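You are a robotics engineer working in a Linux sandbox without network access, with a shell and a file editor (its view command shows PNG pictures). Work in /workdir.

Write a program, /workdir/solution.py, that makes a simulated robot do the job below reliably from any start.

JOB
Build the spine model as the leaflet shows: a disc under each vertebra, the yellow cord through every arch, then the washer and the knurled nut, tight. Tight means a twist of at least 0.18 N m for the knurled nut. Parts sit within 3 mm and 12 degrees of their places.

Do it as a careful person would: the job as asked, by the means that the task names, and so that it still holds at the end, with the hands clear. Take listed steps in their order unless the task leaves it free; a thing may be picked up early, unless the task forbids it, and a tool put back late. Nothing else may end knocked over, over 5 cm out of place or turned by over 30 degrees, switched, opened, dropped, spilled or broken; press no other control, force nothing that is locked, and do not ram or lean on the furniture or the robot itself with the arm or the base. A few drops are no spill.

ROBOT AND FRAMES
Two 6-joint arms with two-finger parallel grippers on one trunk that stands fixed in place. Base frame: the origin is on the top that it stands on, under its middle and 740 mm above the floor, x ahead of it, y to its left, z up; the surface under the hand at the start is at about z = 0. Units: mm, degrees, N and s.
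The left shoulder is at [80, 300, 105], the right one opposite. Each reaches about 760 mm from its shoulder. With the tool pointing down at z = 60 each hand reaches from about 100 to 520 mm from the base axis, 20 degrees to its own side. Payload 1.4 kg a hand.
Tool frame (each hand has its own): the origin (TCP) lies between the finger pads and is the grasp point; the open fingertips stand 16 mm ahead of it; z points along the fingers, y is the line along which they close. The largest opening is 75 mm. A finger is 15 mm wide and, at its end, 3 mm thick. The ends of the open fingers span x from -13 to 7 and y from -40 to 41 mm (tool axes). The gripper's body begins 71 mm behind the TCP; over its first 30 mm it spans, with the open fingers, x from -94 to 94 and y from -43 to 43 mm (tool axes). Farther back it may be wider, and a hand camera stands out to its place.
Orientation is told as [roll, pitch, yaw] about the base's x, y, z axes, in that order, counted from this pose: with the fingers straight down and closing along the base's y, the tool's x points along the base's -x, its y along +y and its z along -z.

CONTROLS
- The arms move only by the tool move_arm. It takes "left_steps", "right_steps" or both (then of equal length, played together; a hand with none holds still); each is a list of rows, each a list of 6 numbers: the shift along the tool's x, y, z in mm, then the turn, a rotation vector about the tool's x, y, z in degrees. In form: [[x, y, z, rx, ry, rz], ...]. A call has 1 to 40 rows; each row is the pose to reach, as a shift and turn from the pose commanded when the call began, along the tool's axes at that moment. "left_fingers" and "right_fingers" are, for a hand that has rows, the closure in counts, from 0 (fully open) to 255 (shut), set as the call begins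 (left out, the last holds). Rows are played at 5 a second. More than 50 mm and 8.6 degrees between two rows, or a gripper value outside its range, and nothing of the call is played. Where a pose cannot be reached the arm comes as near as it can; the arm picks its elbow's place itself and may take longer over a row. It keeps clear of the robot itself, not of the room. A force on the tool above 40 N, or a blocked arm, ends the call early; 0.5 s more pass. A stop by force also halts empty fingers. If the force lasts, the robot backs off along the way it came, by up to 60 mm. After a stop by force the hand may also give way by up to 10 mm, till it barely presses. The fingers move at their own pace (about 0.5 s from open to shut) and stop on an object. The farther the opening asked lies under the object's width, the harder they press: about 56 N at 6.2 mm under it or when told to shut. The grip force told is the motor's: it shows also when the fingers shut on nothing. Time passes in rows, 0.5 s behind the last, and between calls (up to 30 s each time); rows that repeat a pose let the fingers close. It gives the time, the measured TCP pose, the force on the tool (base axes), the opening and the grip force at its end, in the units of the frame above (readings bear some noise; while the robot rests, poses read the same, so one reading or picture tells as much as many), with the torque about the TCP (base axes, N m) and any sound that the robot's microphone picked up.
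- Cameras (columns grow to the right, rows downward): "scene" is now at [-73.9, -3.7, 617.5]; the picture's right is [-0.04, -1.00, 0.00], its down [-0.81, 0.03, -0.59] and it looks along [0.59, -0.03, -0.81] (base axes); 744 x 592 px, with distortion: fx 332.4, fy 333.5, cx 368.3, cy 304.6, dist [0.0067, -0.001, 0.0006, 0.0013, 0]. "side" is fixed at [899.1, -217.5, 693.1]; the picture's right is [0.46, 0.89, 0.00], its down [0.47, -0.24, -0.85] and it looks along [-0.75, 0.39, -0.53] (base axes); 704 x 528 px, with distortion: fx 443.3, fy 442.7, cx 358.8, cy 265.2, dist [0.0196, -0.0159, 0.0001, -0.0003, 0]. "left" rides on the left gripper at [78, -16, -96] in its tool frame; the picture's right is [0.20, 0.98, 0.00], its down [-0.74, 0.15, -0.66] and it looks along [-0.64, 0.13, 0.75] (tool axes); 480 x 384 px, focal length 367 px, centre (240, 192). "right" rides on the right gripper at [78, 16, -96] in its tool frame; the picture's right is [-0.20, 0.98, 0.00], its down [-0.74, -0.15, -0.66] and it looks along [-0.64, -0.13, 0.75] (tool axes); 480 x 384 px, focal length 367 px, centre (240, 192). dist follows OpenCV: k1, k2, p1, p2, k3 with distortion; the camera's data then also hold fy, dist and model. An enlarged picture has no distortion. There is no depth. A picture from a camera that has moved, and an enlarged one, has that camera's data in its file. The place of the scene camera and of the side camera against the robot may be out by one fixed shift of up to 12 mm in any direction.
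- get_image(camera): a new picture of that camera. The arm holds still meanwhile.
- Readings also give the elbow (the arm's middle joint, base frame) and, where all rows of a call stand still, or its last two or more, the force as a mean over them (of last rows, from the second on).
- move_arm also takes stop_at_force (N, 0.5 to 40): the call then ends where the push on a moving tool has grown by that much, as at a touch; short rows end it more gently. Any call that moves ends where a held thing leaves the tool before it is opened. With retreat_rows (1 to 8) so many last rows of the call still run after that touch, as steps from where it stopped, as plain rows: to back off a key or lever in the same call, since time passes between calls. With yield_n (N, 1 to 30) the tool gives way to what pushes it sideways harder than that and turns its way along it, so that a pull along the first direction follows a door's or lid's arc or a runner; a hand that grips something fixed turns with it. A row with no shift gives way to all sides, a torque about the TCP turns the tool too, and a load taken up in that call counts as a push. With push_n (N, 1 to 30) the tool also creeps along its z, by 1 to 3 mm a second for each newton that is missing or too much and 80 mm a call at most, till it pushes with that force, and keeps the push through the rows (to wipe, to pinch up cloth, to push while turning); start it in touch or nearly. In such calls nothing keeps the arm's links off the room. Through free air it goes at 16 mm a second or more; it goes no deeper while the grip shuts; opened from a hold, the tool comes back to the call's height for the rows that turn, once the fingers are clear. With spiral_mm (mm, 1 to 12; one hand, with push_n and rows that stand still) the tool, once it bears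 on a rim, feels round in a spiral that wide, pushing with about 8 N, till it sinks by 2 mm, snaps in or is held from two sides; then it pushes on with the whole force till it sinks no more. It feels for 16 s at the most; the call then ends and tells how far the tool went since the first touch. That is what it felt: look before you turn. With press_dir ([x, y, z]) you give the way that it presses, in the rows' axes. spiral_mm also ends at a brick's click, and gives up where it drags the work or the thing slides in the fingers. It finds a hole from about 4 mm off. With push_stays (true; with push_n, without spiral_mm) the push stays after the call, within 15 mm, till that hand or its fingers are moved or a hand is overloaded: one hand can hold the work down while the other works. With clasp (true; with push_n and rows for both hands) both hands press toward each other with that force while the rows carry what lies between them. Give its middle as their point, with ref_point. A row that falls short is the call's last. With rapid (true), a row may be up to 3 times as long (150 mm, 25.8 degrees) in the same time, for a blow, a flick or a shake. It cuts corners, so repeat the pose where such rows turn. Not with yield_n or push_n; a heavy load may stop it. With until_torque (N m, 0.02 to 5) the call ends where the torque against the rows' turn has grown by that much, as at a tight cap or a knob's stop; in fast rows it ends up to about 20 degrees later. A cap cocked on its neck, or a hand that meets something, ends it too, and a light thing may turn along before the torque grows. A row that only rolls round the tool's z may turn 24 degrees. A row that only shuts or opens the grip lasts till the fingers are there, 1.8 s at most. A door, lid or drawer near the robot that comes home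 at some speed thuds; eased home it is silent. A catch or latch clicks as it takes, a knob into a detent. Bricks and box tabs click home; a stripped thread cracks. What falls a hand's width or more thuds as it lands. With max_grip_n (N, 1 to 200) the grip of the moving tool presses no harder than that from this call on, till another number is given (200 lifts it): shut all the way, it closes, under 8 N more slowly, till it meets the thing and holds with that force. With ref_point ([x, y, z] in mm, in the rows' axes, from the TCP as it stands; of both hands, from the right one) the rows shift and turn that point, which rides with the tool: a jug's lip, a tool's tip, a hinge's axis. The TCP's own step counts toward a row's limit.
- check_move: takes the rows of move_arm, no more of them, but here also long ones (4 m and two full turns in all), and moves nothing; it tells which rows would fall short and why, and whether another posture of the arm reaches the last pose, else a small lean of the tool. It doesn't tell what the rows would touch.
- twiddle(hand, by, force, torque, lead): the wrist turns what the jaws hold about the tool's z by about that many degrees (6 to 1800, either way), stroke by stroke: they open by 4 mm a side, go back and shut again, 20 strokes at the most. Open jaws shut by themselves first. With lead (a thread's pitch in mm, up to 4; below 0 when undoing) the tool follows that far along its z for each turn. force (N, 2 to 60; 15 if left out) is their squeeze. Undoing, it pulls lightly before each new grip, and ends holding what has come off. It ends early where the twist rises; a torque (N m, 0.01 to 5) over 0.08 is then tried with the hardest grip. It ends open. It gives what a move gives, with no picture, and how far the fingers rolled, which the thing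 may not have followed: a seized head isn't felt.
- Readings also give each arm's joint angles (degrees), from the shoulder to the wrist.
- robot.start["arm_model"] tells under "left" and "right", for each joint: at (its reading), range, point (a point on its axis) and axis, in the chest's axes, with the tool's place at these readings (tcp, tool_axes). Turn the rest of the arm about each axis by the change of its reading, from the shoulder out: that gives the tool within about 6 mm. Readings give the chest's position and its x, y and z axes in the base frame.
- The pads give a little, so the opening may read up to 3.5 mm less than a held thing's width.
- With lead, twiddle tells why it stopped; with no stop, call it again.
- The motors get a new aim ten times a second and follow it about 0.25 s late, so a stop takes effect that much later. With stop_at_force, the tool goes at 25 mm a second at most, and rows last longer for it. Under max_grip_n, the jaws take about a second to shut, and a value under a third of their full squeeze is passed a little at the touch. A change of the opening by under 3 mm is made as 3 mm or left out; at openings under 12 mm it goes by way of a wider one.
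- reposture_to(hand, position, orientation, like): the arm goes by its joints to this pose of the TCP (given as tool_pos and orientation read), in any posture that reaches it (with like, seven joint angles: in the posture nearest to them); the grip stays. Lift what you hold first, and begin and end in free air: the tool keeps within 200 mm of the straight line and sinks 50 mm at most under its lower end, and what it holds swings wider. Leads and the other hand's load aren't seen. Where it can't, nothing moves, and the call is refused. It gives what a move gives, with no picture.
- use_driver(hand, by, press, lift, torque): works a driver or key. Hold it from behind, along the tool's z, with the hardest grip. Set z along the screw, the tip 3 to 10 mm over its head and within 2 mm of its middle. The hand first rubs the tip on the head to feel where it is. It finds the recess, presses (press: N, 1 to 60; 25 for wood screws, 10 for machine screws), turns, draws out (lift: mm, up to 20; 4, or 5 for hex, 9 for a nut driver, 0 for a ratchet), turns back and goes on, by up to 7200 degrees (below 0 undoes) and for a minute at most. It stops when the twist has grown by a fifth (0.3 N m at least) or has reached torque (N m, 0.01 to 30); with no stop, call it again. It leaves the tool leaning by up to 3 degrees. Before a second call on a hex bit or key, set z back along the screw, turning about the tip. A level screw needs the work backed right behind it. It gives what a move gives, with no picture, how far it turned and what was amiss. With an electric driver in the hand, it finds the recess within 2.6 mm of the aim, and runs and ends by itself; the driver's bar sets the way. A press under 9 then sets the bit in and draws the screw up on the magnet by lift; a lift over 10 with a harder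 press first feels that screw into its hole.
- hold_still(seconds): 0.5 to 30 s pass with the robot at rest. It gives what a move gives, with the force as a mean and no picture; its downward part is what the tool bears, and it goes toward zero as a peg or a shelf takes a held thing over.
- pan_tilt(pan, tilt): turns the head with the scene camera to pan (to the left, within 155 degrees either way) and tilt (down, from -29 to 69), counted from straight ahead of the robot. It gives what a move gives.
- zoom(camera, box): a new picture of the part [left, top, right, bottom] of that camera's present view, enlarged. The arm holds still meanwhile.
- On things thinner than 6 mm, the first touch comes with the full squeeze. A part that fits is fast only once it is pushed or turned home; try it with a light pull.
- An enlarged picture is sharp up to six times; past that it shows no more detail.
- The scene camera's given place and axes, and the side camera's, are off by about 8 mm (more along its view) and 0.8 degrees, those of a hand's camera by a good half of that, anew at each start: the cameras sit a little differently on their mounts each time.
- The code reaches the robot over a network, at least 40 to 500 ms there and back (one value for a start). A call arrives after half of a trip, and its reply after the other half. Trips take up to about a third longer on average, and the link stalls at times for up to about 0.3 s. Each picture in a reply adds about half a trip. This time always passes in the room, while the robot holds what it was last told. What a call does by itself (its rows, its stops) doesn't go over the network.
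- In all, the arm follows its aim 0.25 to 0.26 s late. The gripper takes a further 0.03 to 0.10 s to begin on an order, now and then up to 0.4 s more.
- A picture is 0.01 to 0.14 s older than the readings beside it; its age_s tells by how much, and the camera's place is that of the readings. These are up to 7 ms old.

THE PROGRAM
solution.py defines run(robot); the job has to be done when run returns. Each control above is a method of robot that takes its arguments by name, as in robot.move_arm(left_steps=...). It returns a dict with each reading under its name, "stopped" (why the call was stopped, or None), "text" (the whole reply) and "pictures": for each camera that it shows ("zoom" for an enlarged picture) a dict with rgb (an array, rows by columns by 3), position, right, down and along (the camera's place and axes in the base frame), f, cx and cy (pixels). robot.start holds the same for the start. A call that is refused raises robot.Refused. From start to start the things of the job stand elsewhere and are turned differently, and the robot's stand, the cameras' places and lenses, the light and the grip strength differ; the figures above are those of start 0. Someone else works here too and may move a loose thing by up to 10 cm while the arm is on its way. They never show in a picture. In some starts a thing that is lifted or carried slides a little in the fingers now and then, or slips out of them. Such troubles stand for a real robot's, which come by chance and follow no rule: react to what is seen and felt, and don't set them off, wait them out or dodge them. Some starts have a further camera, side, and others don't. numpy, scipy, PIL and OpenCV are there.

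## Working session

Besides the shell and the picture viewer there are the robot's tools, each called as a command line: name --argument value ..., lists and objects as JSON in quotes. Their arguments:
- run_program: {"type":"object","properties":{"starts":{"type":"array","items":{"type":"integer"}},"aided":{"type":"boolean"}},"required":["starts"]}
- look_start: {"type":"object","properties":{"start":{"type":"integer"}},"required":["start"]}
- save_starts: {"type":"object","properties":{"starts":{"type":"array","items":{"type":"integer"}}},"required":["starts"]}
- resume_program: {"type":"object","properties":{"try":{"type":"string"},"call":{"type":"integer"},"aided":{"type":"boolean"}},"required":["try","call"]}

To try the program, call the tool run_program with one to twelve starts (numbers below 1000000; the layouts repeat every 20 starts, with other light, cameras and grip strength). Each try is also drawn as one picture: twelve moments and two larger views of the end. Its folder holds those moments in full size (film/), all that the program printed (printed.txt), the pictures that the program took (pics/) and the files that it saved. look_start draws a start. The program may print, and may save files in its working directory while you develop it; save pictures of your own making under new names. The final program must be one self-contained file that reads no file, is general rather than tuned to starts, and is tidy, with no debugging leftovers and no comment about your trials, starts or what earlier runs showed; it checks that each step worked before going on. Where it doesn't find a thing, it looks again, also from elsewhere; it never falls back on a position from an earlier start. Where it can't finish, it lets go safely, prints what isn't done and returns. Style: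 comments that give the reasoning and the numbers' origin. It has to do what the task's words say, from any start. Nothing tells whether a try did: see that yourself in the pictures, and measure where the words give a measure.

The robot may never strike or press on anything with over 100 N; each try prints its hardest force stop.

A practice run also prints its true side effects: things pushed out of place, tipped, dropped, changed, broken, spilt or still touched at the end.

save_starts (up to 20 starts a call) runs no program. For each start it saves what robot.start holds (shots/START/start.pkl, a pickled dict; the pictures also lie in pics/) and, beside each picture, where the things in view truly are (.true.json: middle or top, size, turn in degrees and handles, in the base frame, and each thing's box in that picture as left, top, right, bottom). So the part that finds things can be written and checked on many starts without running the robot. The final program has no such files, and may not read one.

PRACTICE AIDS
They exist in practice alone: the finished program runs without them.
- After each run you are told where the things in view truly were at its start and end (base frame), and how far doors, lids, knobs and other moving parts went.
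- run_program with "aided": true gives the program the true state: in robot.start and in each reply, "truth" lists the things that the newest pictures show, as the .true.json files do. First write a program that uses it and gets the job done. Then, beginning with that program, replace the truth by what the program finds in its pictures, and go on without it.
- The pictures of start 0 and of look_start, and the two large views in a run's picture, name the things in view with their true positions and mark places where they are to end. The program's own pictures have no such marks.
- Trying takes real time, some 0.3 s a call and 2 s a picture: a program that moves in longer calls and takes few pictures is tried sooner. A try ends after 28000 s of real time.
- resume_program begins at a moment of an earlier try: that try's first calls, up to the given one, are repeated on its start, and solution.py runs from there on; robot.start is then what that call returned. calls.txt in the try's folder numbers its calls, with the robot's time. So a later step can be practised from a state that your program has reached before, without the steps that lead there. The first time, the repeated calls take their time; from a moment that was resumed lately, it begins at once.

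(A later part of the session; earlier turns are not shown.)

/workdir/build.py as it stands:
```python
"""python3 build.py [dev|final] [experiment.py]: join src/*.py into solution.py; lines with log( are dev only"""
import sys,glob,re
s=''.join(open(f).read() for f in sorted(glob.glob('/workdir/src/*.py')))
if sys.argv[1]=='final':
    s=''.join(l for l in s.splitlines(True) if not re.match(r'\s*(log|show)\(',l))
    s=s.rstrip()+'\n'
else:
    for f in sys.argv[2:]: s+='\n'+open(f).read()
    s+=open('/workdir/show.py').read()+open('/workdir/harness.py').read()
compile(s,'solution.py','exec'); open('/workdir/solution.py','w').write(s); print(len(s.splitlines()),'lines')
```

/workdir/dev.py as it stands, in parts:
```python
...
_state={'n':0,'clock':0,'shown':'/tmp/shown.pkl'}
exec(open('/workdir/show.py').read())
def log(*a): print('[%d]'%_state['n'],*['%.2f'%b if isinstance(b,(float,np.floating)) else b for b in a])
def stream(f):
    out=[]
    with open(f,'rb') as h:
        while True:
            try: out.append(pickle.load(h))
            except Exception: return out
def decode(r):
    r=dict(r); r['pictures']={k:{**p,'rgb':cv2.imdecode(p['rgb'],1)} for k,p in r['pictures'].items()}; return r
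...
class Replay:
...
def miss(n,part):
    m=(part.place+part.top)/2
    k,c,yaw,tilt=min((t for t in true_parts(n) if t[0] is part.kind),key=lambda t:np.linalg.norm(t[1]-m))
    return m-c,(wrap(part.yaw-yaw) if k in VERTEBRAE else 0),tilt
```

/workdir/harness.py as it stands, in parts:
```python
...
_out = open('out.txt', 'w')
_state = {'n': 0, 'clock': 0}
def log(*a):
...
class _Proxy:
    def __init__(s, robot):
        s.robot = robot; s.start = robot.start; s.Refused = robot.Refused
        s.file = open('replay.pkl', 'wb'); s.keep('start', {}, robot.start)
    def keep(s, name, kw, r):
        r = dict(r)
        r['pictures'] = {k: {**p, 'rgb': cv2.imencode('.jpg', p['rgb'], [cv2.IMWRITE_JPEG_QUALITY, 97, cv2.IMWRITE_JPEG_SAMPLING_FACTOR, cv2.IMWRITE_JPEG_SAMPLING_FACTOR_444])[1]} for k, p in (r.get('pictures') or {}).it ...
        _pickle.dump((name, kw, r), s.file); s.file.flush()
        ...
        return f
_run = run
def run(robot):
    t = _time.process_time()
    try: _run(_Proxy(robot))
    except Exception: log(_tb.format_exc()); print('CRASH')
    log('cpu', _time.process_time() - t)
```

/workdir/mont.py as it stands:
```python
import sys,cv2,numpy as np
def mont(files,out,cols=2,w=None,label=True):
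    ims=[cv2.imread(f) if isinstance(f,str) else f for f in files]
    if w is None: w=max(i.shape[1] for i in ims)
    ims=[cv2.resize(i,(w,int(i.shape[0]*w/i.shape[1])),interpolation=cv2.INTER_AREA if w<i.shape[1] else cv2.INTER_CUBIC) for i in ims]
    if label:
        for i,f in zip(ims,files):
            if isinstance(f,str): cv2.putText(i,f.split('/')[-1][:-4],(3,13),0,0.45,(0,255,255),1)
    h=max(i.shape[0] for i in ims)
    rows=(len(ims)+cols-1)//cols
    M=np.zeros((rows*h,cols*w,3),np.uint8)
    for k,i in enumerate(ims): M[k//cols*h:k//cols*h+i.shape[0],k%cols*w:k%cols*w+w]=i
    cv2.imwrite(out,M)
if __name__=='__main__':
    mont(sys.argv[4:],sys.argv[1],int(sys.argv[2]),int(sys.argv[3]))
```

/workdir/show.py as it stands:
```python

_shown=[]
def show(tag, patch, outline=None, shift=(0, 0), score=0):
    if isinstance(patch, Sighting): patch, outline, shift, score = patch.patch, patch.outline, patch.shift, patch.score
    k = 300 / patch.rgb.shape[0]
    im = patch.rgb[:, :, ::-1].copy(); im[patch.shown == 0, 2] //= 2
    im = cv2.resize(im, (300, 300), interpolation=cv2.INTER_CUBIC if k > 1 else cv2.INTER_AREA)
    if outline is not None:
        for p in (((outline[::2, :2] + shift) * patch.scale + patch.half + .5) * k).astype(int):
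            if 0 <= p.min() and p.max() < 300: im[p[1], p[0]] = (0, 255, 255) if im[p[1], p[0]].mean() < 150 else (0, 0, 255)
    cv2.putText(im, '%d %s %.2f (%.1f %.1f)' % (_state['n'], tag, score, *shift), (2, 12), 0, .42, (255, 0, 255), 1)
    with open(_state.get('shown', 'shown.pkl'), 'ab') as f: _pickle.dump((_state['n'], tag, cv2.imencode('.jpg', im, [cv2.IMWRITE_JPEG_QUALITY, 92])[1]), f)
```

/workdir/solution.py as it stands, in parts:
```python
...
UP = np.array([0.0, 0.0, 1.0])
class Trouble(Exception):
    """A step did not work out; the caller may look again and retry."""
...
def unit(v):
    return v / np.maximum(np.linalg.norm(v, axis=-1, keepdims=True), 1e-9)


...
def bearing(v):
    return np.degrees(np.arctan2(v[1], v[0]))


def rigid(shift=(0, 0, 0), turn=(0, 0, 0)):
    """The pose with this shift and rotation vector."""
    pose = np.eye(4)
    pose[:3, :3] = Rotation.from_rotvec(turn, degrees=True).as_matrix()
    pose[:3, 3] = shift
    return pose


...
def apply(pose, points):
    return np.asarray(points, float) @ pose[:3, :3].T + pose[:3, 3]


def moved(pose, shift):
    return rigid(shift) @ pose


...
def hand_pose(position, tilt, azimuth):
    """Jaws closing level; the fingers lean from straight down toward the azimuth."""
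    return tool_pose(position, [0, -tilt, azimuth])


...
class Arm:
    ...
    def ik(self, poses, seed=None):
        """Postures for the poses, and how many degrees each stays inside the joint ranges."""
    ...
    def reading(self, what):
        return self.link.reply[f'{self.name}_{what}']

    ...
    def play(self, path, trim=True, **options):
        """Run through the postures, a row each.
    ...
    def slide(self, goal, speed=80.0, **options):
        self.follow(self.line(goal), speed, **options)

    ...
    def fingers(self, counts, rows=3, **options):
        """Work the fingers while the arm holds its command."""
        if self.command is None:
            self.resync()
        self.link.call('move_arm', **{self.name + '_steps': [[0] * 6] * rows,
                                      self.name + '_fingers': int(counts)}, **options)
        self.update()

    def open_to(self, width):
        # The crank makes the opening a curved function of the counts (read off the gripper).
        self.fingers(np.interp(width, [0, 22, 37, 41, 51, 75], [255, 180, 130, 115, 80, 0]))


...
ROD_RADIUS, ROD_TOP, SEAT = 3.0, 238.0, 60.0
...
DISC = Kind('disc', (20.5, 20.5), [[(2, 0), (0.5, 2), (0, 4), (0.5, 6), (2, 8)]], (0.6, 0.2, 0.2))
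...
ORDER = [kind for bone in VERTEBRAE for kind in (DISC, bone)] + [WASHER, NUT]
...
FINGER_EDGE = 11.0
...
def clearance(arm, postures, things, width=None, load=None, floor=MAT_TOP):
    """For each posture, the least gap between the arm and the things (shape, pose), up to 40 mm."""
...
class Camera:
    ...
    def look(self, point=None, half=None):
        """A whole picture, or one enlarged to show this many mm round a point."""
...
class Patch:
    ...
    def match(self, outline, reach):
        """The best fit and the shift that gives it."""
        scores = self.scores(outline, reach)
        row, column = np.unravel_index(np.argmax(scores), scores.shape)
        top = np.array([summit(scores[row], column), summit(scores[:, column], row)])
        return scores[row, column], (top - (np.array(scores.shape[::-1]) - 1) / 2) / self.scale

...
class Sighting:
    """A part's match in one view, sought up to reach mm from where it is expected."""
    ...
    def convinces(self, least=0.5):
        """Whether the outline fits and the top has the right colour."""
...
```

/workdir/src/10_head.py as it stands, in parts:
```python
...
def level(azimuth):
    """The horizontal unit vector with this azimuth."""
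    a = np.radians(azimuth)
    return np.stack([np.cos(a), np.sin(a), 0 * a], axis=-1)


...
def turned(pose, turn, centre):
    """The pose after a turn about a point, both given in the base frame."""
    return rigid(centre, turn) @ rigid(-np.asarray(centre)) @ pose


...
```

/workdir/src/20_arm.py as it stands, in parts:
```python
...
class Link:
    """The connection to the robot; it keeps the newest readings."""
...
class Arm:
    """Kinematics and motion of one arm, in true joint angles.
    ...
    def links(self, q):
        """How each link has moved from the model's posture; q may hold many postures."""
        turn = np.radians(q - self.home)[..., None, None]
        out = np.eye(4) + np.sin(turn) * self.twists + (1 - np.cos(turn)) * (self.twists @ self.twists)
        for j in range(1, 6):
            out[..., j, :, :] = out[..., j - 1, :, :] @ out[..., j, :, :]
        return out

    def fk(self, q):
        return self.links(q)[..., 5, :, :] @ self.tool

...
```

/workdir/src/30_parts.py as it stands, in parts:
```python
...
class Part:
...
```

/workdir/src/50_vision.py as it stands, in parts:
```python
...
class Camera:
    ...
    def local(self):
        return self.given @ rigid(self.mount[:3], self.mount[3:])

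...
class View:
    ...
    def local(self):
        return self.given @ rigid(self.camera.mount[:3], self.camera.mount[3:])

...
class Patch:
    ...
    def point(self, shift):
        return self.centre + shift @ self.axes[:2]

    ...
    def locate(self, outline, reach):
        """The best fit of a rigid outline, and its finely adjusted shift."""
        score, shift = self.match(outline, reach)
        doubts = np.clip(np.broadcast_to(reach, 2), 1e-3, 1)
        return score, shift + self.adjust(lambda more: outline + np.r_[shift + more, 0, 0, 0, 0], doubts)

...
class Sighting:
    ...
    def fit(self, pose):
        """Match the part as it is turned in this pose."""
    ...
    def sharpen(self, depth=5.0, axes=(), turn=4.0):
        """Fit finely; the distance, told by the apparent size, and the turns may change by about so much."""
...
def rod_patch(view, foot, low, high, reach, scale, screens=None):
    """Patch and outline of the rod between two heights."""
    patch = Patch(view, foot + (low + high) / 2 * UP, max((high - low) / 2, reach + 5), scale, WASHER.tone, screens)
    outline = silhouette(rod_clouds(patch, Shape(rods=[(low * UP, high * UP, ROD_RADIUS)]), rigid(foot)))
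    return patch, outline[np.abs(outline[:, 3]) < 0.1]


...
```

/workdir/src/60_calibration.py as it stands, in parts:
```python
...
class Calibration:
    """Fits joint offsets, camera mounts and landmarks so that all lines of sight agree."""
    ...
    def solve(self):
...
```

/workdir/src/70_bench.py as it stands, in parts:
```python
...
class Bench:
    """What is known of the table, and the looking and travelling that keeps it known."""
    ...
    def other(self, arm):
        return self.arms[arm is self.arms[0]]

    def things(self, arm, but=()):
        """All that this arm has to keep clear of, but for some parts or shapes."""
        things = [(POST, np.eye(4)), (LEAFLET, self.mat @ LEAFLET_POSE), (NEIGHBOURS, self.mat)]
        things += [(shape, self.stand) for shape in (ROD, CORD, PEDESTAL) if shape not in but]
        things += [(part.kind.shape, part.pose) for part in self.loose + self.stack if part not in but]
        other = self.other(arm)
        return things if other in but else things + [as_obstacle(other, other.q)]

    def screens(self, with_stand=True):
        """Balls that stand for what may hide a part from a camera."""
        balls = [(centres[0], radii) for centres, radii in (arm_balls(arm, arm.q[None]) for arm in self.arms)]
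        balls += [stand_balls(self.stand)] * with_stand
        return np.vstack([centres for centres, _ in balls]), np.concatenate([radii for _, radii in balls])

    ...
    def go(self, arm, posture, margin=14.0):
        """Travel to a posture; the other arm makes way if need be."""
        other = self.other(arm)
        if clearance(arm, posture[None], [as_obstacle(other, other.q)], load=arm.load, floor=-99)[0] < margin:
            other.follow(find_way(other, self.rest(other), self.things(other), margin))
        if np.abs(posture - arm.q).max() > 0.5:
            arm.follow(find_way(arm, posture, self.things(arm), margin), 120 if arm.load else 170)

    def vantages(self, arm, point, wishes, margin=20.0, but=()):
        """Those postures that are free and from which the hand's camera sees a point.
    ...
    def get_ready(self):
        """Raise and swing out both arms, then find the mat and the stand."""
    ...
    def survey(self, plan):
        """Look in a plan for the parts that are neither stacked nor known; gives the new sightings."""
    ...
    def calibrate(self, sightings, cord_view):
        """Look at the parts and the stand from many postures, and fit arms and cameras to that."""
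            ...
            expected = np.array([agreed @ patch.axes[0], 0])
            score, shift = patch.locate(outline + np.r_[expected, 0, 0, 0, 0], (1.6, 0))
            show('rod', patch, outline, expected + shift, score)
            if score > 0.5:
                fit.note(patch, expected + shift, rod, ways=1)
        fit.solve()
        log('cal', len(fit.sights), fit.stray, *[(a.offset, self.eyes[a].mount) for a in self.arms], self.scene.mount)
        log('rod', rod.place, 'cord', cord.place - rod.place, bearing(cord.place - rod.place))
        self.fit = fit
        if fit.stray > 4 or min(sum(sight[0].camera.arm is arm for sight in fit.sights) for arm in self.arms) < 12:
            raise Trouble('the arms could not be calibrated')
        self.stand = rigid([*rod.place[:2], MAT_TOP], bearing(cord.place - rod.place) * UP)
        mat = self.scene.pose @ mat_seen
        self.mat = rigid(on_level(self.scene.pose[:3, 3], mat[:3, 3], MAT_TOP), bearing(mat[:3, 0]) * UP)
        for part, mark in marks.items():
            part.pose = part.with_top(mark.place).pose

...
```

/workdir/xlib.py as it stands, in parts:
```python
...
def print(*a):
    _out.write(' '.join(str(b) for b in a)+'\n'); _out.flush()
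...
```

View /tmp/a.png

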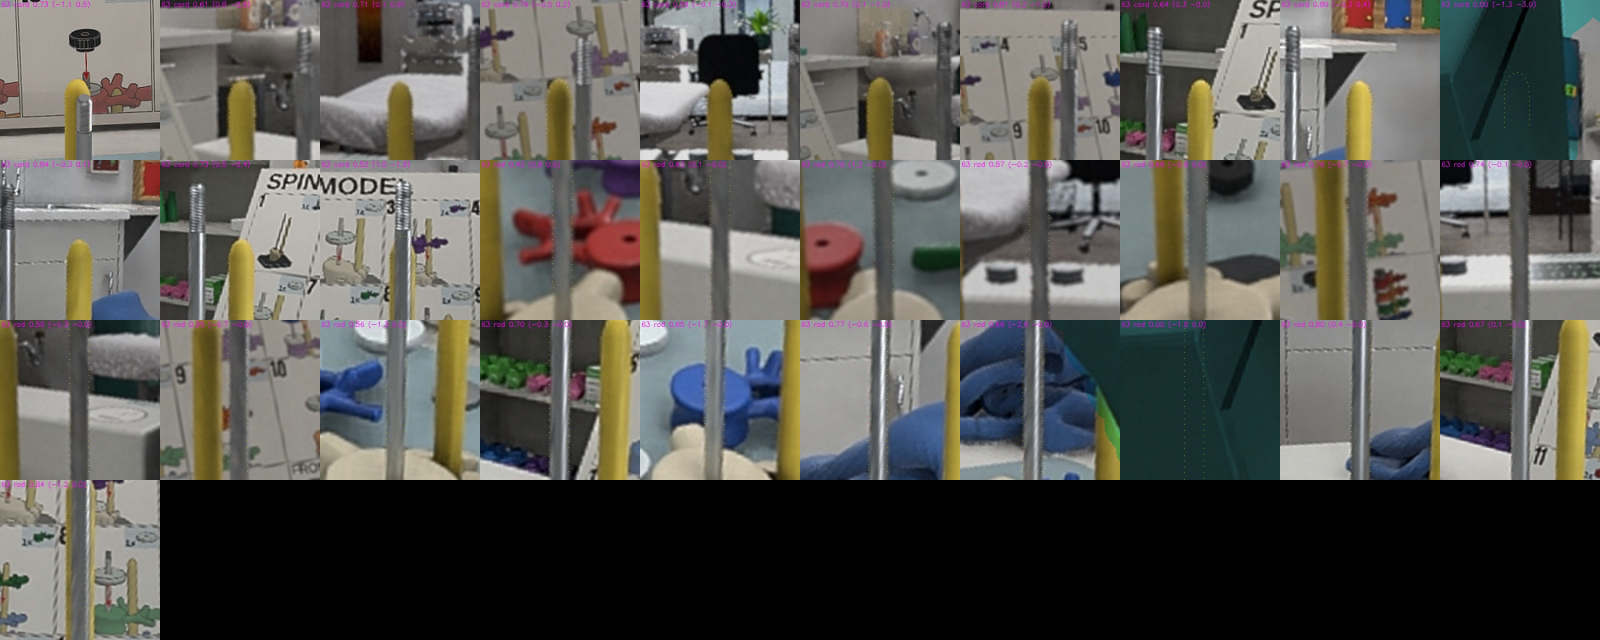

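```bash
cd /workdir && python3 - <<'E'
s=open('dev.py').read()
s=s.replace("def log(*a): print(","quiet={'trim','found','cal'}\ndef log(*a): a[0] in quiet or print(")
s+='''
def load_state(run,call,robot=None):
    blob=dict(stream(f'/workdir/runs/{run}/states.pkl'))[call]
    return _thaw(blob,robot)
def checkpoint(job): pass
def at_call(run,call,src=None):
    """job as it was at a checkpoint, wired to the recorded replies that follow"""
    r=Replay(run); first=r.calls[0][1].get('first',0); r.i=call-first; _state['n']=call
    return load_state(src or run,call,r)
def pics(run,calls,cols=3,w=480):
    C=stream(f'/workdir/runs/{run}/replay.pkl'); first=C[0][1].get('first',0); ims=[]
    for n in calls:
        if not 0<n-first<len(C) or 'refused' in C[n-first][2]: continue
        for p in decode(C[n-first][2])['pictures'].values():
            im=np.ascontiguousarray(p['rgb'][:,:,::-1] if p['down'][2]<0 else p['rgb'][::-1,::-1,::-1]); cv2.putText(im,str(n),(3,15),0,.55,(255,0,255),2); ims.append(im)
    print(len(ims),'pictures'); mont(ims,'/tmp/a.png',cols,w)
'''
open('dev.py','w').write(s)
s=open('show.py').read()
s+='''
import io as _io, zlib as _zlib
def _freeze(job):
    class P(_pickle.Pickler):
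        def persistent_id(s, o):
            if isinstance(o, type) and globals().get(o.__name__) is o: return ('g', o.__name__)
            if isinstance(o, Kind): return ('k', o.name)
            if o is job.link.robot: return ('r', '')
            if isinstance(o, np.ndarray) and o.size > 20000: return ('n', '')
    f = _io.BytesIO(); P(f).dump(job); return _zlib.compress(f.getvalue())
def _thaw(blob, robot):
    class U(_pickle.Unpickler):
        def persistent_load(s, p):
            return globals()[p[1]] if p[0] == 'g' else next(k for k in ORDER if k.name == p[1]) if p[0] == 'k' else robot if p[0] == 'r' else None
    return U(_io.BytesIO(_zlib.decompress(blob))).load()
'''
open('show.py','w').write(s)
s=open('harness.py').read()
s=s.replace("_state = {'n': 0, 'clock': 0}","_state = {'n': _RESUME[0] if _RESUME else 0, 'clock': 0}")
s=s.replace("s.keep('start', {}, robot.start)","s.keep('start', {'first': _state['n']}, robot.start)")
s=s.replace('''_run = run
''','''def checkpoint(job):
    with open('states.pkl', 'ab') as f: _pickle.dump((_state['n'], _freeze(job)), f)
    log('checkpoint')
_run = run
''')
s=s.replace("    try: _run(_Proxy(robot))\n","    try:\n        if _RESUME:\n            import base64\n            resume(_thaw(base64.b64decode(_RESUME[1]), _Proxy(robot)))\n        else: _run(_Proxy(robot))\n")
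open('harness.py','w').write(s)
open('build.py','w').write('''"""python3 build.py [dev|final] [experiment.py] [run:call]: join src/*.py into solution.py; lines with log( are dev only"""
import sys,glob,re,pickle,base64
s=''.join(open(f).read() for f in sorted(glob.glob('/workdir/src/*.py')))
if sys.argv[1]=='final':
    s=''.join(l for l in s.splitlines(True) if not re.match(r'\\s*(log|show|checkpoint)\\(',l))
    s=s.rstrip()+'\\n'
else:
    res=None
    s+='\\ndef resume(job): job.build()\\n'
    for f in sys.argv[2:]:
        if ':' in f:
            run,call=f.split(':'); h=open(f'/workdir/runs/{run}/states.pkl','rb')
            while not res:
                n,blob=pickle.load(h)
                if n==int(call): res=(n,base64.b64encode(blob).decode())
        else: s+='\\n'+open(f).read()
    s+=f'\\n_RESUME = {res!r}\\n'+open('/workdir/show.py').read()+open('/workdir/harness.py').read()
compile(s,'solution.py','exec'); open('/workdir/solution.py','w').write(s); print(len(s.splitlines()),'lines')
''')
s=open('src/70_bench.py').read()
s=s.replace("        self.fit = fit\n","")
open('src/70_bench.py','w').write(s)
E
cat > src/80_hands.py <<'E'


# ------------------------------------------------------- picking parts up

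def grip_pose(tilt, azimuth, above=0.8):
    """The tool in a part's frame: fingertips beside the hole, this far above the underside."""
    pose = hand_pose(0 * UP, tilt, azimuth)
    lowest = apply(pose, FINGERTIP + [FINGER_EDGE, 0, 16])[:, 2].min()
    # An upright finger meets the part with the middle of its end, a leaning one with its corner.
    touching = apply(pose, [FINGER_EDGE - np.interp(tilt, [0, 45], [5.5, 0.7]), 0, 15.4])
    return moved(pose, [-touching[0], -touching[1], above - lowest])


def drawn_back(pose, distance):
    """The tool on its way to or from a grip, on which the part stays in its camera's view."""
    return moved(pose, distance * unit(0.5 * UP - pose[:3, 2]))


def gripped_width(kind, grip):
    return 2 * np.linalg.norm(kind.half_axes * grip[:2, 1])


class Handler(Bench):
    """Finds, picks up and puts down loose parts."""

    def rate_grips(self, arm, part, grips):
        """For each grip, how well it can be made; below zero it cannot."""
        poses = [part.pose @ grip for grip in grips]
        postures, room = arm.ik(np.array([drawn_back(pose, back) for pose in poses for back in (0, 20, 50)]))
        room = room.reshape(-1, 3).min(axis=1)
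        rating = np.full(len(grips), -1.0)
        if (room > 3).any():
            gaps = clearance(arm, postures[np.repeat(room > 3, 3)], self.things(arm, [part, self.other(arm)]),
                             2 * part.kind.radius + 14, floor=-99).reshape(-1, 3).min(axis=1)
            rating[room > 3] = np.minimum(np.minimum(gaps - 4, room[room > 3] - 3), 10)
        return rating

    def look_at(self, arm, part, reach):
        """Measure a lying part with this hand's camera, and note where it is."""
        view = self.eyes[arm].look(part.top, part.kind.shape.high[0] + reach + 5)
        sighting = Sighting(view, part, reach, 2.0, self.screens())
        found = sighting.convinces(0.4)
        show(part.kind.name, sighting)
        if found:
            sighting = Sighting(view, sighting.part, 1.5, 5.0, self.screens()).sharpen(5, [UP])
            show(part.kind.name, sighting)
            log('look', part.kind.name, sighting.score, sighting.part.place, sighting.part.place - part.place, sighting.part.yaw)
            part.pose = sighting.part.pose
        return found

    def pick(self, arm, part, grip):
        width = gripped_width(part.kind, grip)
        arm.open_to(width + 14)
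        self.go(arm, arm.ik(drawn_back(part.pose @ grip, 50))[0])
        if not self.look_at(arm, part, 10):
            raise Trouble(f'the {part.kind.name} is not where it was')
        arm.slide(drawn_back(part.pose @ grip, 25))
        arm.slide(drawn_back(part.pose @ grip, 7))
        self.look_at(arm, part, 4)
        arm.slide(part.pose @ grip, trim=False)
        log('arrived', arm.pose[:3, 3] - (part.pose @ grip)[:3, 3])
        arm.fingers(255, 7, max_grip_n=25)
        log('gripped', arm.width, width, arm.reading('grasp_force'))
        held = np.linalg.inv(arm.pose) @ part.pose
        held[1, 3] = 0
        self.loose.remove(part)
        arm.load = part, held
        arm.slide(drawn_back(arm.pose, 50))
E
cat > x3.py <<'E'
def tr(b,word):
    b.scene.look()
    for t in b.link.reply.get('truth',{}).get('things',[]) if isinstance(b.link.reply.get('truth'),dict) else b.link.reply.get('truth',[]):
        if word in t['name']: log('truth',{k:v for k,v in t.items() if k!='box'})
def run(robot):
    b=Handler(robot); plan,view=b.get_ready(); b.calibrate(b.survey(plan),view); checkpoint(b); resume(b)
def resume(b):
    arm=b.arms[0]; other=b.arms[1]
    grips=[grip_pose(45,az) for az in range(-90,91,10)]
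    best=max(((r-abs(i-9)*.1,k,i) for k,p in enumerate(b.loose) if p.kind is DISC for i,r in enumerate(b.rate_grips(arm,p,grips))))
    part,grip=b.loose[best[1]],grips[best[2]]; log('grip',best,part.place)
    # touch test with open fingers round the part
    arm.open_to(60); b.go(arm, arm.ik(drawn_back(part.pose @ grip, 50))[0]); b.look_at(arm,part,10)
    g=part.pose@grip
    arm.slide(moved(g,20*UP)); arm.slide(moved(g,6*UP))
    for dz in (4,3,2,1,0,-1,-2,-3,-4,-6,-8):
        arm.play([arm.ik(moved(g,dz*UP),arm.q)[0]],trim=False); log('touch',dz,arm.pose[:3,3]-g[:3,3],arm.reading('force'))
    b.eyes[arm].look(part.top,45)
    arm.slide(drawn_back(g,50)); checkpoint(b)
    b.pick(arm,part,grip); b.eyes[arm].look(arm.pose[:3,3],45); checkpoint(b)
    tip=apply(b.stand,ROD_TOP*UP)
    def at(gap): return rigid(tip+gap*UP,(-25-bearing(grip[:3,2]))*UP)@np.linalg.inv(arm.load[1])
    b.go(arm,arm.ik(at(30))[0])
    P=b.vantages(other,tip,[(d,t,az,dip) for d in (210,230) for t in (45,40) for az in (65,75) for dip in (0,8)],20,); log(len(P))
    b.go(other,P[0]); arm.slide(at(12)); arm.slide(at(6)); checkpoint(b)
    for a in b.arms: b.eyes[a].look(); b.eyes[a].look(tip,45); b.eyes[a].look(tip,10)
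    b.scene.look(tip,60); tr(b,'disc')
E
python3 build.py dev x3.py
```

```text
1426 lines
```

run_program --starts '[3]' --aided true

```text
start 3: the program ran to its end; ended at 163 s after 92 calls; force stops 0; side effects: sp disc1 is still touched; picture: runs/012_start3/film.png
truly, at the start (base frame, mm): spine stand middle [294.0, 6.0, 129.0], turned -82.0 degrees; spinal disc middle [267.0, 107.0, 14.0], turned 101.0 degrees; purple vertebra middle [431.0, -187.0, 22.0], turned -72.0 degrees; spinal disc middle [311.0, 236.0, 14.0], turned -82.0 degrees; blue vertebra middle [351.0, 136.0, 22.0], turned -92.0 degrees; spinal disc middle [434.0, 169.0, 14.0], turned 12.0 degrees; green vertebra middle [263.0, -139.0, 22.0], turned -77.0 degrees; spinal disc middle [235.0, -239.0, 14.0], turned -82.0 degrees; orange vertebra middle [215.0, 206.0, 22.0], turned -90.0 degrees; spinal disc middle [324.0, -224.0, 14.0], turned -82.0 degrees; red vertebra middle [370.0, -109.0, 22.0], turned -88.0 degrees; thick washer middle [415.0, 99.0, 12.0], turned -82.0 degrees; knurled nut middle [435.0, -40.0, 18.0], turned -82.0 degrees; muscle stimulator middle [330.0, -374.0, 59.0], turned 6.0 degrees; blue shorts middle [455.0, 449.0, 33.0], its own corners (two of the hem, then the upper outer ends) [[507.0, 446.0, 1.0], [487.0, 564.0, 1.0], [378.0, 565.0, 5.0], [369.0, 414.0, 3.0]], the middle of its top edge [429.0, 525.0, 1.0], 19% lying open; green lead middle [468.0, -447.0, 13.0]
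truly, at the end (base frame, mm): spine stand middle [294.0, 6.0, 129.0], turned -82.0 degrees; spinal disc middle [267.0, 107.0, 14.0], turned 101.0 degrees; purple vertebra middle [431.0, -187.0, 22.0], turned -72.0 degrees; spinal disc middle [283.0, 4.0, 280.0], turned -139.0 degrees; blue vertebra middle [351.0, 136.0, 22.0], turned -92.0 degrees; spinal disc middle [434.0, 169.0, 14.0], turned 12.0 degrees; green vertebra middle [263.0, -139.0, 22.0], turned -77.0 degrees; spinal disc middle [235.0, -239.0, 14.0], turned -82.0 degrees; orange vertebra middle [215.0, 206.0, 22.0], turned -90.0 degrees; spinal disc middle [324.0, -224.0, 14.0], turned -82.0 degrees; red vertebra middle [370.0, -109.0, 22.0], turned -88.0 degrees; thick washer middle [415.0, 99.0, 12.0], turned -82.0 degrees; knurled nut middle [435.0, -40.0, 18.0], turned -82.0 degrees; green plug middle [241.0, -473.0, 17.0], turned 97.0 degrees; yellow plug middle [245.0, -504.0, 17.0], turned 97.0 degrees; black plug middle [248.0, -534.0, 17.0], turned 100.0 degrees
CRASH
```

```bash
cd /workdir && grep -v -e trim -e found -e 'cal [0-9] ' runs/012_start3/out.txt | cut -c1-250; python3 -c "
from dev import *
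pics('012_start3',range(64,93))"
```

```text
[12 14s] mat 0.58 [315.51  18.09   9.98] 8.00 base 0.57 [305.2   11.64  15.97]
[13 14s] cord [0.71 0.3  0.51 0.2 ]
[31 58s] no vantage 6
[48 85s] no vantage 2
[63 119s] cal 103 1.23 (array([-1.12,  0.96, -0.83,  2.82, -2.39, -0.51]), array([ 7.21,  5.26, -2.51,  0.01,  0.43,  0.09])) (array([ 0.33,  0.57, -0.79,  1.17, -1.53, -5.07]), array([ 3.22,  2.88,  0.62,  0.03, -0.08,  0.29])) [17.08  0.68  8.61 -0
[63 119s] rod [279.05   4.31   9.95] cord [ 30.22   4.15 217.02] 7.81
[63 119s] checkpoint
[63 119s] grip (np.float64(9.7), 6, 12) [302.27 237.35   9.98]
[66 128s] look disc 0.72 [300.39 233.47  11.65] [-1.88 -3.88  1.67] -1.01
[69 133s] touch 4 [-0.3  -2.58  3.43] [0.4, 1.5, 1.8]
[70 134s] touch 3 [ 0.14 -2.9   2.59] [0.0, -0.1, 2.0]
[71 134s] touch 2 [-0.09 -2.64  1.28] [-0.3, -1.0, 1.3]
[72 135s] touch 1 [-0.47 -2.53  0.43] [0.1, -0.4, 0.8]
[73 136s] touch 0 [-0.16 -2.75  0.01] [0.9, -0.3, 1.2]
[74 137s] touch -1 [-0.35 -2.62 -0.46] [0.1, 0.3, 0.3]
[75 138s] touch -2 [ 0.7  -3.7  -0.61] [-0.6, 1.9, 1.6]
[76 139s] touch -3 [ 2.3  -4.86 -0.46] [0.1, 0.5, 1.5]
[77 140s] touch -4 [ 3.   -5.37 -0.36] [-0.5, -1.4, 2.4]
[78 141s] touch -6 [ 4.41 -5.93 -0.44] [0.3, 0.1, 2.6]
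[79 142s] touch -8 [ 5.57 -5.   -0.81] [-0.1, 0.4, 3.5]
[81 144s] checkpoint
[84 147s] look disc 0.77 [301.15 233.6   12.52] [0.76 0.13 0.87] -1.59
[87 151s] look disc 0.53 [301.65 233.53  10.81] [ 0.5  -0.07 -1.71] -2.20
[88 152s] arrived [-0.04 -0.09  0.26]
[89 155s] gripped 37.10 41.00 23.10
[91 158s] checkpoint
[92 163s] 0
[92 163s] Traceback (most recent call last):
  File "solution.py", line 1424, in run
    else: _run(_Proxy(robot))
          ~~~~^^^^^^^^^^^^^^^
  File "solution.py", line 1340, in run
    b=Handler(robot); plan,view=b.get_ready(); b.calibrate(b.survey(plan),view); checkpoint(b); resume(b)
                                                                                                ~~~~~~^^^
  File "solution.py", line 1359, in resume
    b.go(other,P[0]); arm.slide(at(12)); arm.slide(at(6)); checkpoint(b)
               ~^^^
IndexError: index 0 is out of bounds for axis 0 with size 0

[92 163s] cpu 26.61
5 pictures
```

View /tmp/a.png

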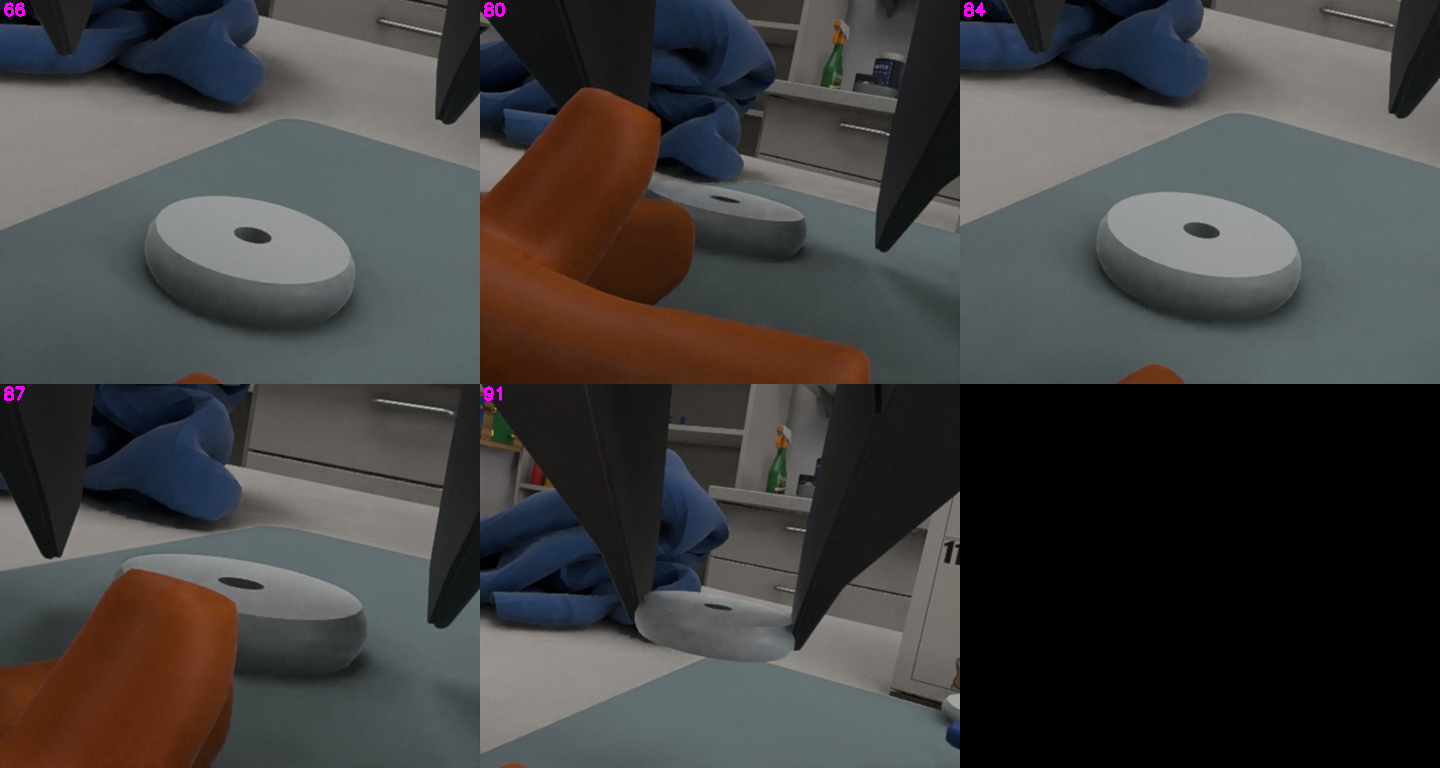

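```bash
cd /workdir && cat > calx.py <<'E'
"""dev: extract calibration sights of a run and try richer models"""
import sys; sys.path.insert(0,'/workdir')
import dev
from dev import *
def extract(run):
    f=f'/workdir/runs/{run}/sights.pkl'
    if os.path.exists(f): return pickle.load(open(f,'rb'))
    keep=[]; init=Calibration.__init__
    def i2(s,c): init(s,c); keep.append(s)
    Calibration.__init__=i2
    b=Bench(Replay(run)); plan,view=b.get_ready(); b.calibrate(b.survey(plan),view); fit=keep[-1]; Calibration.__init__=init
    n=int(run.split('start')[1]); marks=list(dict.fromkeys(s[2] for s in fit.sights)); true=[]
    for m in marks:
        p=min(b.loose,key=lambda p:np.linalg.norm(p.top-m.place))
        true.append(m.place-miss(n,p)[0]*[1,1,0] if np.linalg.norm(p.top-m.place)<1 and n<20 else None)
    cams=fit.cameras
    D=dict(n=n,marks=[(m.first,m.doubt,m.place) for m in marks],true=true,start=b.link.robot.start,
        sights=[(cams.index(v.camera),v.angles,v.given,a,marks.index(m),e+np.zeros(3)) for v,a,m,e in fit.sights],
        tips=[(cams.index(v.camera),v.given,a,s) for v,a,s in fit.fingertips])
    pickle.dump(D,open(f,'wb')); return D
def gravity(arm,q):
    L=arm.links(q); P=np.array([apply(L[j],arm.points[j]) for j in range(6)]); A=np.array([L[j,:3,:3]@arm.axes[j] for j in range(6)])
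    M=[(1,1.5,(P[1]+P[2])/2),(2,1.0,P[2]*.45+P[3]*.55),(3,.45,(P[3]+P[4]*3)/4),(4,.4,apply(arm.fk(q),[-44,0,-170])),(5,.8,apply(arm.fk(q),[-30,0,-100]))]
    return np.array([sum(np.cross(c-P[j],-UP*m*9.81e-3)@A[j] for k,m,c in M if k>=j) for j in range(6)])
def fitx(D,terms,use_truth=False,verbose=True):
    class R: start=D['start']
    link=Link(R); arms=[None,Arm(link,'left'),Arm(link,'right')]
    U={}
    for c in (1,2):
        U['off',c]=np.full(6,2.5); U['mount',c]=np.array([5,5,7,.4,.4,.4])
        for t,d in terms.items(): U[t,c]=np.array(d,float)+1e-9
    U['mount',0]=np.array([10,10,14,.8,.8,.8]); first=[]
    for k,((f,d,p),t) in enumerate(zip(D['marks'],D['true'])):
        ok=use_truth and t is not None
        U['mark',k]=np.array([.5,.5,d[2]]) if ok else d; first.append(np.r_[t[:2],f[2]] if ok else f)
    cuts=np.cumsum([len(d) for d in U.values()])[:-1]
    G={id(s[1]):gravity(arms[s[0]],s[1]) for s in D['sights'] if s[0]}
    def res(x,raw=False):
        V={k:v*U[k] for k,v in zip(U,np.split(x,cuts))}; out=[]; M={c:rigid(V['mount',c][:3],V['mount',c][3:]) for c in range(3)}; cache={}
        for c,q,given,a,m,e in D['sights']:
            if id(q) not in cache:
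                T=np.eye(4)
                if c:
                    qq=q+V['off',c]+V.get(('sag',c),0)*G[id(q)]+V.get(('gain',c),0)*(q-arms[c].home)/100
                    T=arms[c].fk(qq)
                    if 'len' in terms:
                        L=arms[c].links(qq); P=arms[c].points
                        for j in (1,2): T=moved(T,L[j,:3,:3]@unit(P[j+1]-P[j])*V['len',c][j-1])
                    if 'base' in terms: T=moved(turned(T,V['base',c][3:],arms[c].points[0]*[1,1,0]),V['base',c][:3])
                    if 'tool' in terms: T=T@rigid(V['tool',c][:3],V['tool',c][3:])
                cache[id(q)]=T
            T=cache[id(q)]@given@M[c]
            out.append(a@unit((first[m]+V['mark',m]+e-T[:3,3])@T[:3,:3]))
        for c,given,a,s in D['tips']:
            T=given@M[c]; out.append(a@unit((s-T[:3,3])@T[:3,:3]))
        r=np.concatenate(out)/.0015
        if raw: return r*1.5,V
        return np.r_[r/(1+(r/3)**2)**.3,x]
    o=least_squares(res,np.zeros(cuts[-1]+3),method='lm',ftol=1e-5); r,V=res(o.x,True)
    err=np.array([first[k]+V['mark',k]-t for k,t in enumerate(D['true']) if t is not None] or [np.zeros(3)])
    print(list(terms),'truth' if use_truth else '','cost %.1f med %.2f rms %.2f'%(o.cost,np.median(abs(r)),r.std()),'err',err.mean(0)[:2],err.std(0)[:2])
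    if verbose:
        for c in (1,2): print('    ',*[V[t,c][U[t,c]>1e-6] for t in ['off',*terms]])
    return r,V
if __name__=='__main__':
    D=extract(sys.argv[1])
    for tr in (False,True):
        for terms in ({},{'base':[8,8,8,0,0,0]},{'base':[0,0,0,1,1,0]},{'sag':[0,.5,.5,1,1,1]},{'gain':[2]*6},{'len':[5,5]},{'tool':[5,5,5,0,0,0]}): fitx(D,terms,tr,tr)
E
time python3 calx.py 012_start3
```

```text
[12] mat 0.58 [315.5   18.61   9.98] 8.00 base 0.58 [305.33  11.67  15.97]
[13] cord [0.71 0.29 0.51 0.21]
[31] no vantage 6
[48] no vantage 2
[63] rod [279.03   4.27   9.95] cord [ 30.22   4.14 217.  ] 7.80
[]  cost 142.4 med 1.14 rms 1.95 err [-5.87  1.13] [1.94 1.39]
['base']  cost 114.9 med 0.91 rms 1.81 err [0.66 3.32] [0.98 1.2 ]
['base']  cost 104.2 med 0.85 rms 1.73 err [-6.1  -0.41] [1.54 1.07]
['sag']  cost 94.4 med 0.71 rms 1.61 err [-4.65  3.08] [2.94 1.72]
['gain']  cost 93.3 med 0.68 rms 1.63 err [-8.52  2.51] [2.22 1.33]
['len']  cost 119.7 med 1.00 rms 1.78 err [-7.66  2.81] [2.22 1.44]
['tool']  cost 134.3 med 1.02 rms 1.91 err [-5.81  0.91] [2.18 1.53]
[] truth cost 228.8 med 1.31 rms 2.69 err [-0.46 -0.05] [0.41 0.49]
     [-1.19  1.85 -2.29  3.38 -2.11 -1.21]
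     [-0.34  0.51 -0.82  0.95 -1.43 -4.99]
['base'] truth cost 123.5 med 0.94 rms 1.85 err [-0.  0.] [0.19 0.33]
     [-0.27  1.31 -1.64  3.29 -2.3  -0.32] [ 8.32  3.36 -2.65]
     [ 0.17  0.86 -1.27  1.3  -1.54 -4.72] [ 2.63 -1.78 -1.91]
['base'] truth cost 184.7 med 1.13 rms 2.45 err [-0.4 -0.1] [0.45 0.34]
     [-1.36 -0.31 -2.    3.62 -2.22 -1.25] [1.57 1.33]
     [-0.49  0.22 -0.81  1.   -1.6  -4.96] [-0.62  0.02]
['sag'] truth cost 131.9 med 0.85 rms 1.84 err [-0.1  -0.08] [0.34 0.38]
     [-1.32  1.24  0.6   1.97 -2.11 -1.25] [ 0.07 -0.36  1.39  0.45 -0.14]
     [-0.15  0.83  1.83  0.49 -1.38 -5.06] [-0.04 -0.45  0.77  0.47  0.05]
['gain'] truth cost 150.0 med 1.02 rms 2.07 err [-0.19 -0.09] [0.29 0.34]
     [-1.24  0.99 -0.89  2.32 -2.16 -1.66] [-0.32 -2.09 -2.39 -2.23  0.68  0.26]
     [-0.35  0.09 -0.45  0.61 -1.4  -5.04] [ 0.25 -1.62 -0.72  0.01  0.8   0.  ]
['len'] truth cost 221.2 med 1.31 rms 2.65 err [-0.4   0.03] [0.4  0.49]
     [-1.22  2.05 -2.56  3.45 -2.1  -1.18] [ 0.38 -0.95]
     [-0.29  0.4  -0.62  0.97 -1.45 -5.01] [1.3  1.48]
['tool'] truth cost 206.7 med 1.16 rms 2.68 err [-0.38  0.03] [0.29 0.48]
     [-0.95  1.93 -2.67  3.7  -2.   -0.49] [1.41 2.45 1.74]
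     [-0.13  0.47 -0.44  0.56 -1.39 -4.61] [-0.69 -0.96 -1.44]
real	0m54.729s
user	0m55.124s
sys	0m0.404s
```

```bash
cd /workdir && cat > /tmp/t4.py <<'E'
import sys; sys.path.insert(0,'/workdir')
from dev import *
b=at_call('012_start3',91); arm,other=b.arms
tip=apply(b.stand,ROD_TOP*UP)
for haz in (-25,-45,-65):
  at=rigid(tip+6*UP,(haz-30)*UP)@np.linalg.inv(arm.load[1]); q,room=arm.ik(at); arm.read=q-arm.offset; print('hand az',haz,q,room)
  eye=b.eyes[other].local[:3,3]
  for d in (200,230,260):
    for t,dip in ((45,0),(45,15),(60,15),(35,0)):
        row=[]
        for az in (45,55,65,75,85,95):
            ray = apply(rigid(turn=(0, dip, 0)), unit([FINGER_EDGE, 0, 16] - eye)); P=hand_pose(tip,t,az)@rigid(-eye-d*ray)
            q,r=other.ik(P); row.append('%4d/%3d'%(r,clearance(other,q[None],b.things(other))[0]))
        print(d,t,dip,*row)
E
python3 /tmp/t4.py
```

```text
hand az -25 [ 62.2   -0.81  79.22  62.9  115.38  27.91] 25.100255253607486
200 45 0   26/-21   27/-16   26/ -8   23/ -6   16/ -3    7/  0
200 45 15   15/-48   17/-47   16/-41   12/-32    5/-25   -4/-19
200 60 15   39/-17   41/-13   39/ -3   35/  5   27/ 12   13/ 19
200 35 0   10/-48   11/-35   11/-27    8/-18    2/-13   -4/-12
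230 45 0   22/  1   24/ 11   23/ 19   18/ 22   11/ 25    1/ 28
230 45 15   10/-46   12/-36   11/-29    6/-22    0/-13  -13/ -4
230 60 15   34/  5   36/ 12   35/ 21   29/ 29   19/ 38    3/ 40
230 35 0    6/-24    8/-14    7/ -5    3/  2   -1/ 10  -10/ 12
260 45 0   18/ 21   20/ 29   18/ 38   13/ 40    4/ 40   -6/ 40
260 45 15    4/-19    7/-15    5/ -9    0/  0   -8/  8  -24/ 18
260 60 15 -108/ 30   31/ 38   29/ 40   22/ 40    9/ 40   -9/ 40
260 35 0    2/ -9    3/ -2    2/  7   -1/ 15   -7/ 22  -16/ 31
hand az -45 [56.31 -5.32 84.72 56.01 97.99  7.79] 31.99482835505188
200 45 0   26/ -8   27/ -6   26/ -3   23/  0   16/  1    7/  3
200 45 15   15/-30   17/-21   16/-11   12/ -4    5/ -1   -4/  0
200 60 15   39/ -3   41/  5   39/ 13   35/ 19   27/ 23   13/ 25
200 35 0   10/-27   11/-18   11/-13    8/-12    2/ -9   -4/ -8
230 45 0   22/ 20   24/ 22   23/ 25   18/ 28   11/ 29    1/ 32
230 45 15   10/-12   12/  0   11/  6    6/ 14    0/ 21  -13/ 24
230 60 15   34/ 21   36/ 31   35/ 40   29/ 40   19/ 40    3/ 40
230 35 0    6/  0    8/  8    7/ 10    3/ 12   -1/ 14  -10/ 15
260 45 0   18/ 40   20/ 40   18/ 40   13/ 40    4/ 40   -6/ 40
260 45 15    4/ 13    7/ 21    5/ 29    0/ 37   -8/ 40  -24/ 40
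260 60 15 -108/ 39   31/ 40   29/ 40   22/ 40    9/ 40   -9/ 40
260 35 0    2/ 20    3/ 30    2/ 35   -1/ 38   -7/ 40  -16/ 40
hand az -65 [ 49.71  -4.97  84.3   56.55  79.22 -11.15] 31.45429356696274
200 45 0   26/ -3   27/  0   26/  1   23/  3   16/  6    7/  9
200 45 15   15/ -9   17/ -4   16/ -1   12/  0    5/  3   -4/  3
200 60 15   39/ 13   41/ 19   39/ 23   35/ 26   27/ 26   13/ 28
200 35 0   10/-14   11/-12   11/ -9    8/ -8    2/ -7   -4/ -3
230 45 0   22/ 25   24/ 28   23/ 30   18/ 32   11/ 34    1/ 36
230 45 15   10/ 15   12/ 19   11/ 21    6/ 24    0/ 24  -13/ 26
230 60 15   34/ 40   36/ 40   35/ 40   29/ 40   19/ 40    3/ 40
230 35 0    6/ 10    8/ 13    7/ 14    3/ 15   -1/ 19  -10/ 21
260 45 0   18/ 40   20/ 40   18/ 40   13/ 40    4/ 40   -6/ 40
260 45 15    4/ 35    7/ 38    5/ 40    0/ 40   -8/ 40  -24/ 40
260 60 15 -108/ 39   31/ 40   29/ 40   22/ 40    9/ 40   -9/ 40
260 35 0    2/ 35    3/ 38    2/ 40   -1/ 40   -7/ 40  -16/ 40
```

```bash
cd /workdir && cat >> src/80_hands.py <<'E'

    def misfit(self, arm):
        """How far the held part's hole stands beside the rod, from both hands' cameras."""
        part, foot = Part(arm.load[0].kind, arm.pose @ arm.load[1]), self.stand[:3, 3]
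        rows, values = [], []
        for camera in (self.eyes[arm], self.eyes[self.other(arm)]):
            view = camera.look(part.place - 8 * UP, 42)
            sighting = Sighting(view, part, 6, 4.0, self.screens(False))
            sighting.sharpen(2, np.eye(3), 3)
            show(part.kind.name, sighting)
            patch, outline = rod_patch(view, foot, ROD_TOP - 45, ROD_TOP - 4, 6, 5.0, self.screens(False))
            score, shift = patch.locate(outline, (6, 0))
            show('rod', patch, outline, shift, score)
            rows.append(unit(np.cross(patch.point(shift) - patch.eye, UP)))
            values.append(rows[-1] @ (sighting.part.place - patch.eye))
            log('seen', camera.name, sighting.score, sighting.part.place - part.place, sighting.part.pose[:3, 2] * 57.3, score, shift[0])
        return np.r_[np.linalg.solve(np.array(rows)[:, :2], values), 0]
E
cat > x4.py <<'E'
def tr(b,word):
    r=b.link.call('get_image',camera='scene'); T=r.get('truth',[]); T=T.get('things',[]) if isinstance(T,dict) else T
    for t in T:
        if word in t['name'] and 'centre' in t and t['centre'][2]>40: log('truth',t['name'],t['centre'],t.get('yaw'),t.get('tilt'))
def run(robot): pass
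def resume(b):
    arm=b.arms[0]; other=b.arms[1]
    tip=apply(b.stand,ROD_TOP*UP)
    def at(gap): return rigid(tip+gap*UP,(-25-30)*UP)@np.linalg.inv(arm.load[1])
    b.go(arm,arm.ik(at(30))[0]); arm.slide(at(14))
    P=b.vantages(other,tip,[(d,45,az,0) for d in (230,245,260) for az in (65,75)],15); log(len(P))
    b.go(other,P[0]); arm.slide(at(9)); checkpoint(b)
    for a in b.arms: b.eyes[a].look(); b.eyes[a].look(tip,10)
    for down in (3,3,0):
        m=b.misfit(arm); log('misfit',m,arm.pose[:3,3]-at(0)[:3,3])
        if down: goal=moved(arm.pose,-m-down*UP); arm.slide(goal); log('left over',arm.pose[:3,3]-goal[:3,3])
    checkpoint(b); tr(b,'')
    g=moved(arm.pose,-m)
    for dz in (3,6,10,15,25,50,75,95):
        arm.slide(moved(g,-dz*UP),40,trim=False); log('down',dz,arm.pose[:3,3]-g[:3,3],arm.reading('force'))
    b.eyes[other].look(); b.eyes[arm].look(); tr(b,''); checkpoint(b)
    arm.open_to(56); log(b.link.reply['text'][-300:]); tr(b,'')
    arm.slide(moved(arm.pose,-70*level(-25)))
E
python3 build.py dev x4.py 012_start3:91
```

```text
1439 lines
```

resume_program --try "012_start3" --call 91 --aided true

```text
start 3: the program ran to its end; ended at 185 s after 25 calls; force stops 0; side effects: sp disc1 is still touched; picture: runs/013_start3/film.png
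truly, at the start (base frame, mm): spine stand middle [294.0, 6.0, 129.0], turned -82.0 degrees; spinal disc middle [267.0, 107.0, 14.0], turned 101.0 degrees; purple vertebra middle [431.0, -187.0, 22.0], turned -72.0 degrees; spinal disc middle [311.0, 236.0, 14.0], turned -82.0 degrees; blue vertebra middle [351.0, 136.0, 22.0], turned -92.0 degrees; spinal disc middle [434.0, 169.0, 14.0], turned 12.0 degrees; green vertebra middle [263.0, -139.0, 22.0], turned -77.0 degrees; spinal disc middle [235.0, -239.0, 14.0], turned -82.0 degrees; orange vertebra middle [215.0, 206.0, 22.0], turned -90.0 degrees; spinal disc middle [324.0, -224.0, 14.0], turned -82.0 degrees; red vertebra middle [370.0, -109.0, 22.0], turned -88.0 degrees; thick washer middle [415.0, 99.0, 12.0], turned -82.0 degrees; knurled nut middle [435.0, -40.0, 18.0], turned -82.0 degrees; muscle stimulator middle [330.0, -374.0, 59.0], turned 6.0 degrees; blue shorts middle [455.0, 449.0, 33.0], its own corners (two of the hem, then the upper outer ends) [[507.0, 446.0, 1.0], [487.0, 564.0, 1.0], [378.0, 565.0, 5.0], [369.0, 414.0, 3.0]], the middle of its top edge [429.0, 525.0, 1.0], 19% lying open; green lead middle [468.0, -447.0, 13.0]
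truly, at the end (base frame, mm): spine stand middle [294.0, 6.0, 129.0], turned -82.0 degrees; spinal disc middle [267.0, 107.0, 14.0], turned 101.0 degrees; purple vertebra middle [431.0, -187.0, 22.0], turned -72.0 degrees; spinal disc middle [281.0, 5.0, 192.0], turned -139.0 degrees; blue vertebra middle [351.0, 136.0, 22.0], turned -92.0 degrees; spinal disc middle [434.0, 169.0, 14.0], turned 12.0 degrees; green vertebra middle [263.0, -139.0, 22.0], turned -77.0 degrees; spinal disc middle [235.0, -239.0, 14.0], turned -82.0 degrees; orange vertebra middle [215.0, 206.0, 22.0], turned -90.0 degrees; spinal disc middle [324.0, -224.0, 14.0], turned -82.0 degrees; red vertebra middle [370.0, -109.0, 22.0], turned -88.0 degrees; thick washer middle [415.0, 99.0, 12.0], turned -82.0 degrees; knurled nut middle [435.0, -40.0, 18.0], turned -82.0 degrees; spine model board middle [312.0, 9.0, 5.0], turned -82.0 degrees; spine model leaflet middle [587.0, 21.0, 133.0], turned -84.0 degrees; muscle stimulator middle [330.0, -374.0, 59.0], turned 6.0 degrees
CRASH
```

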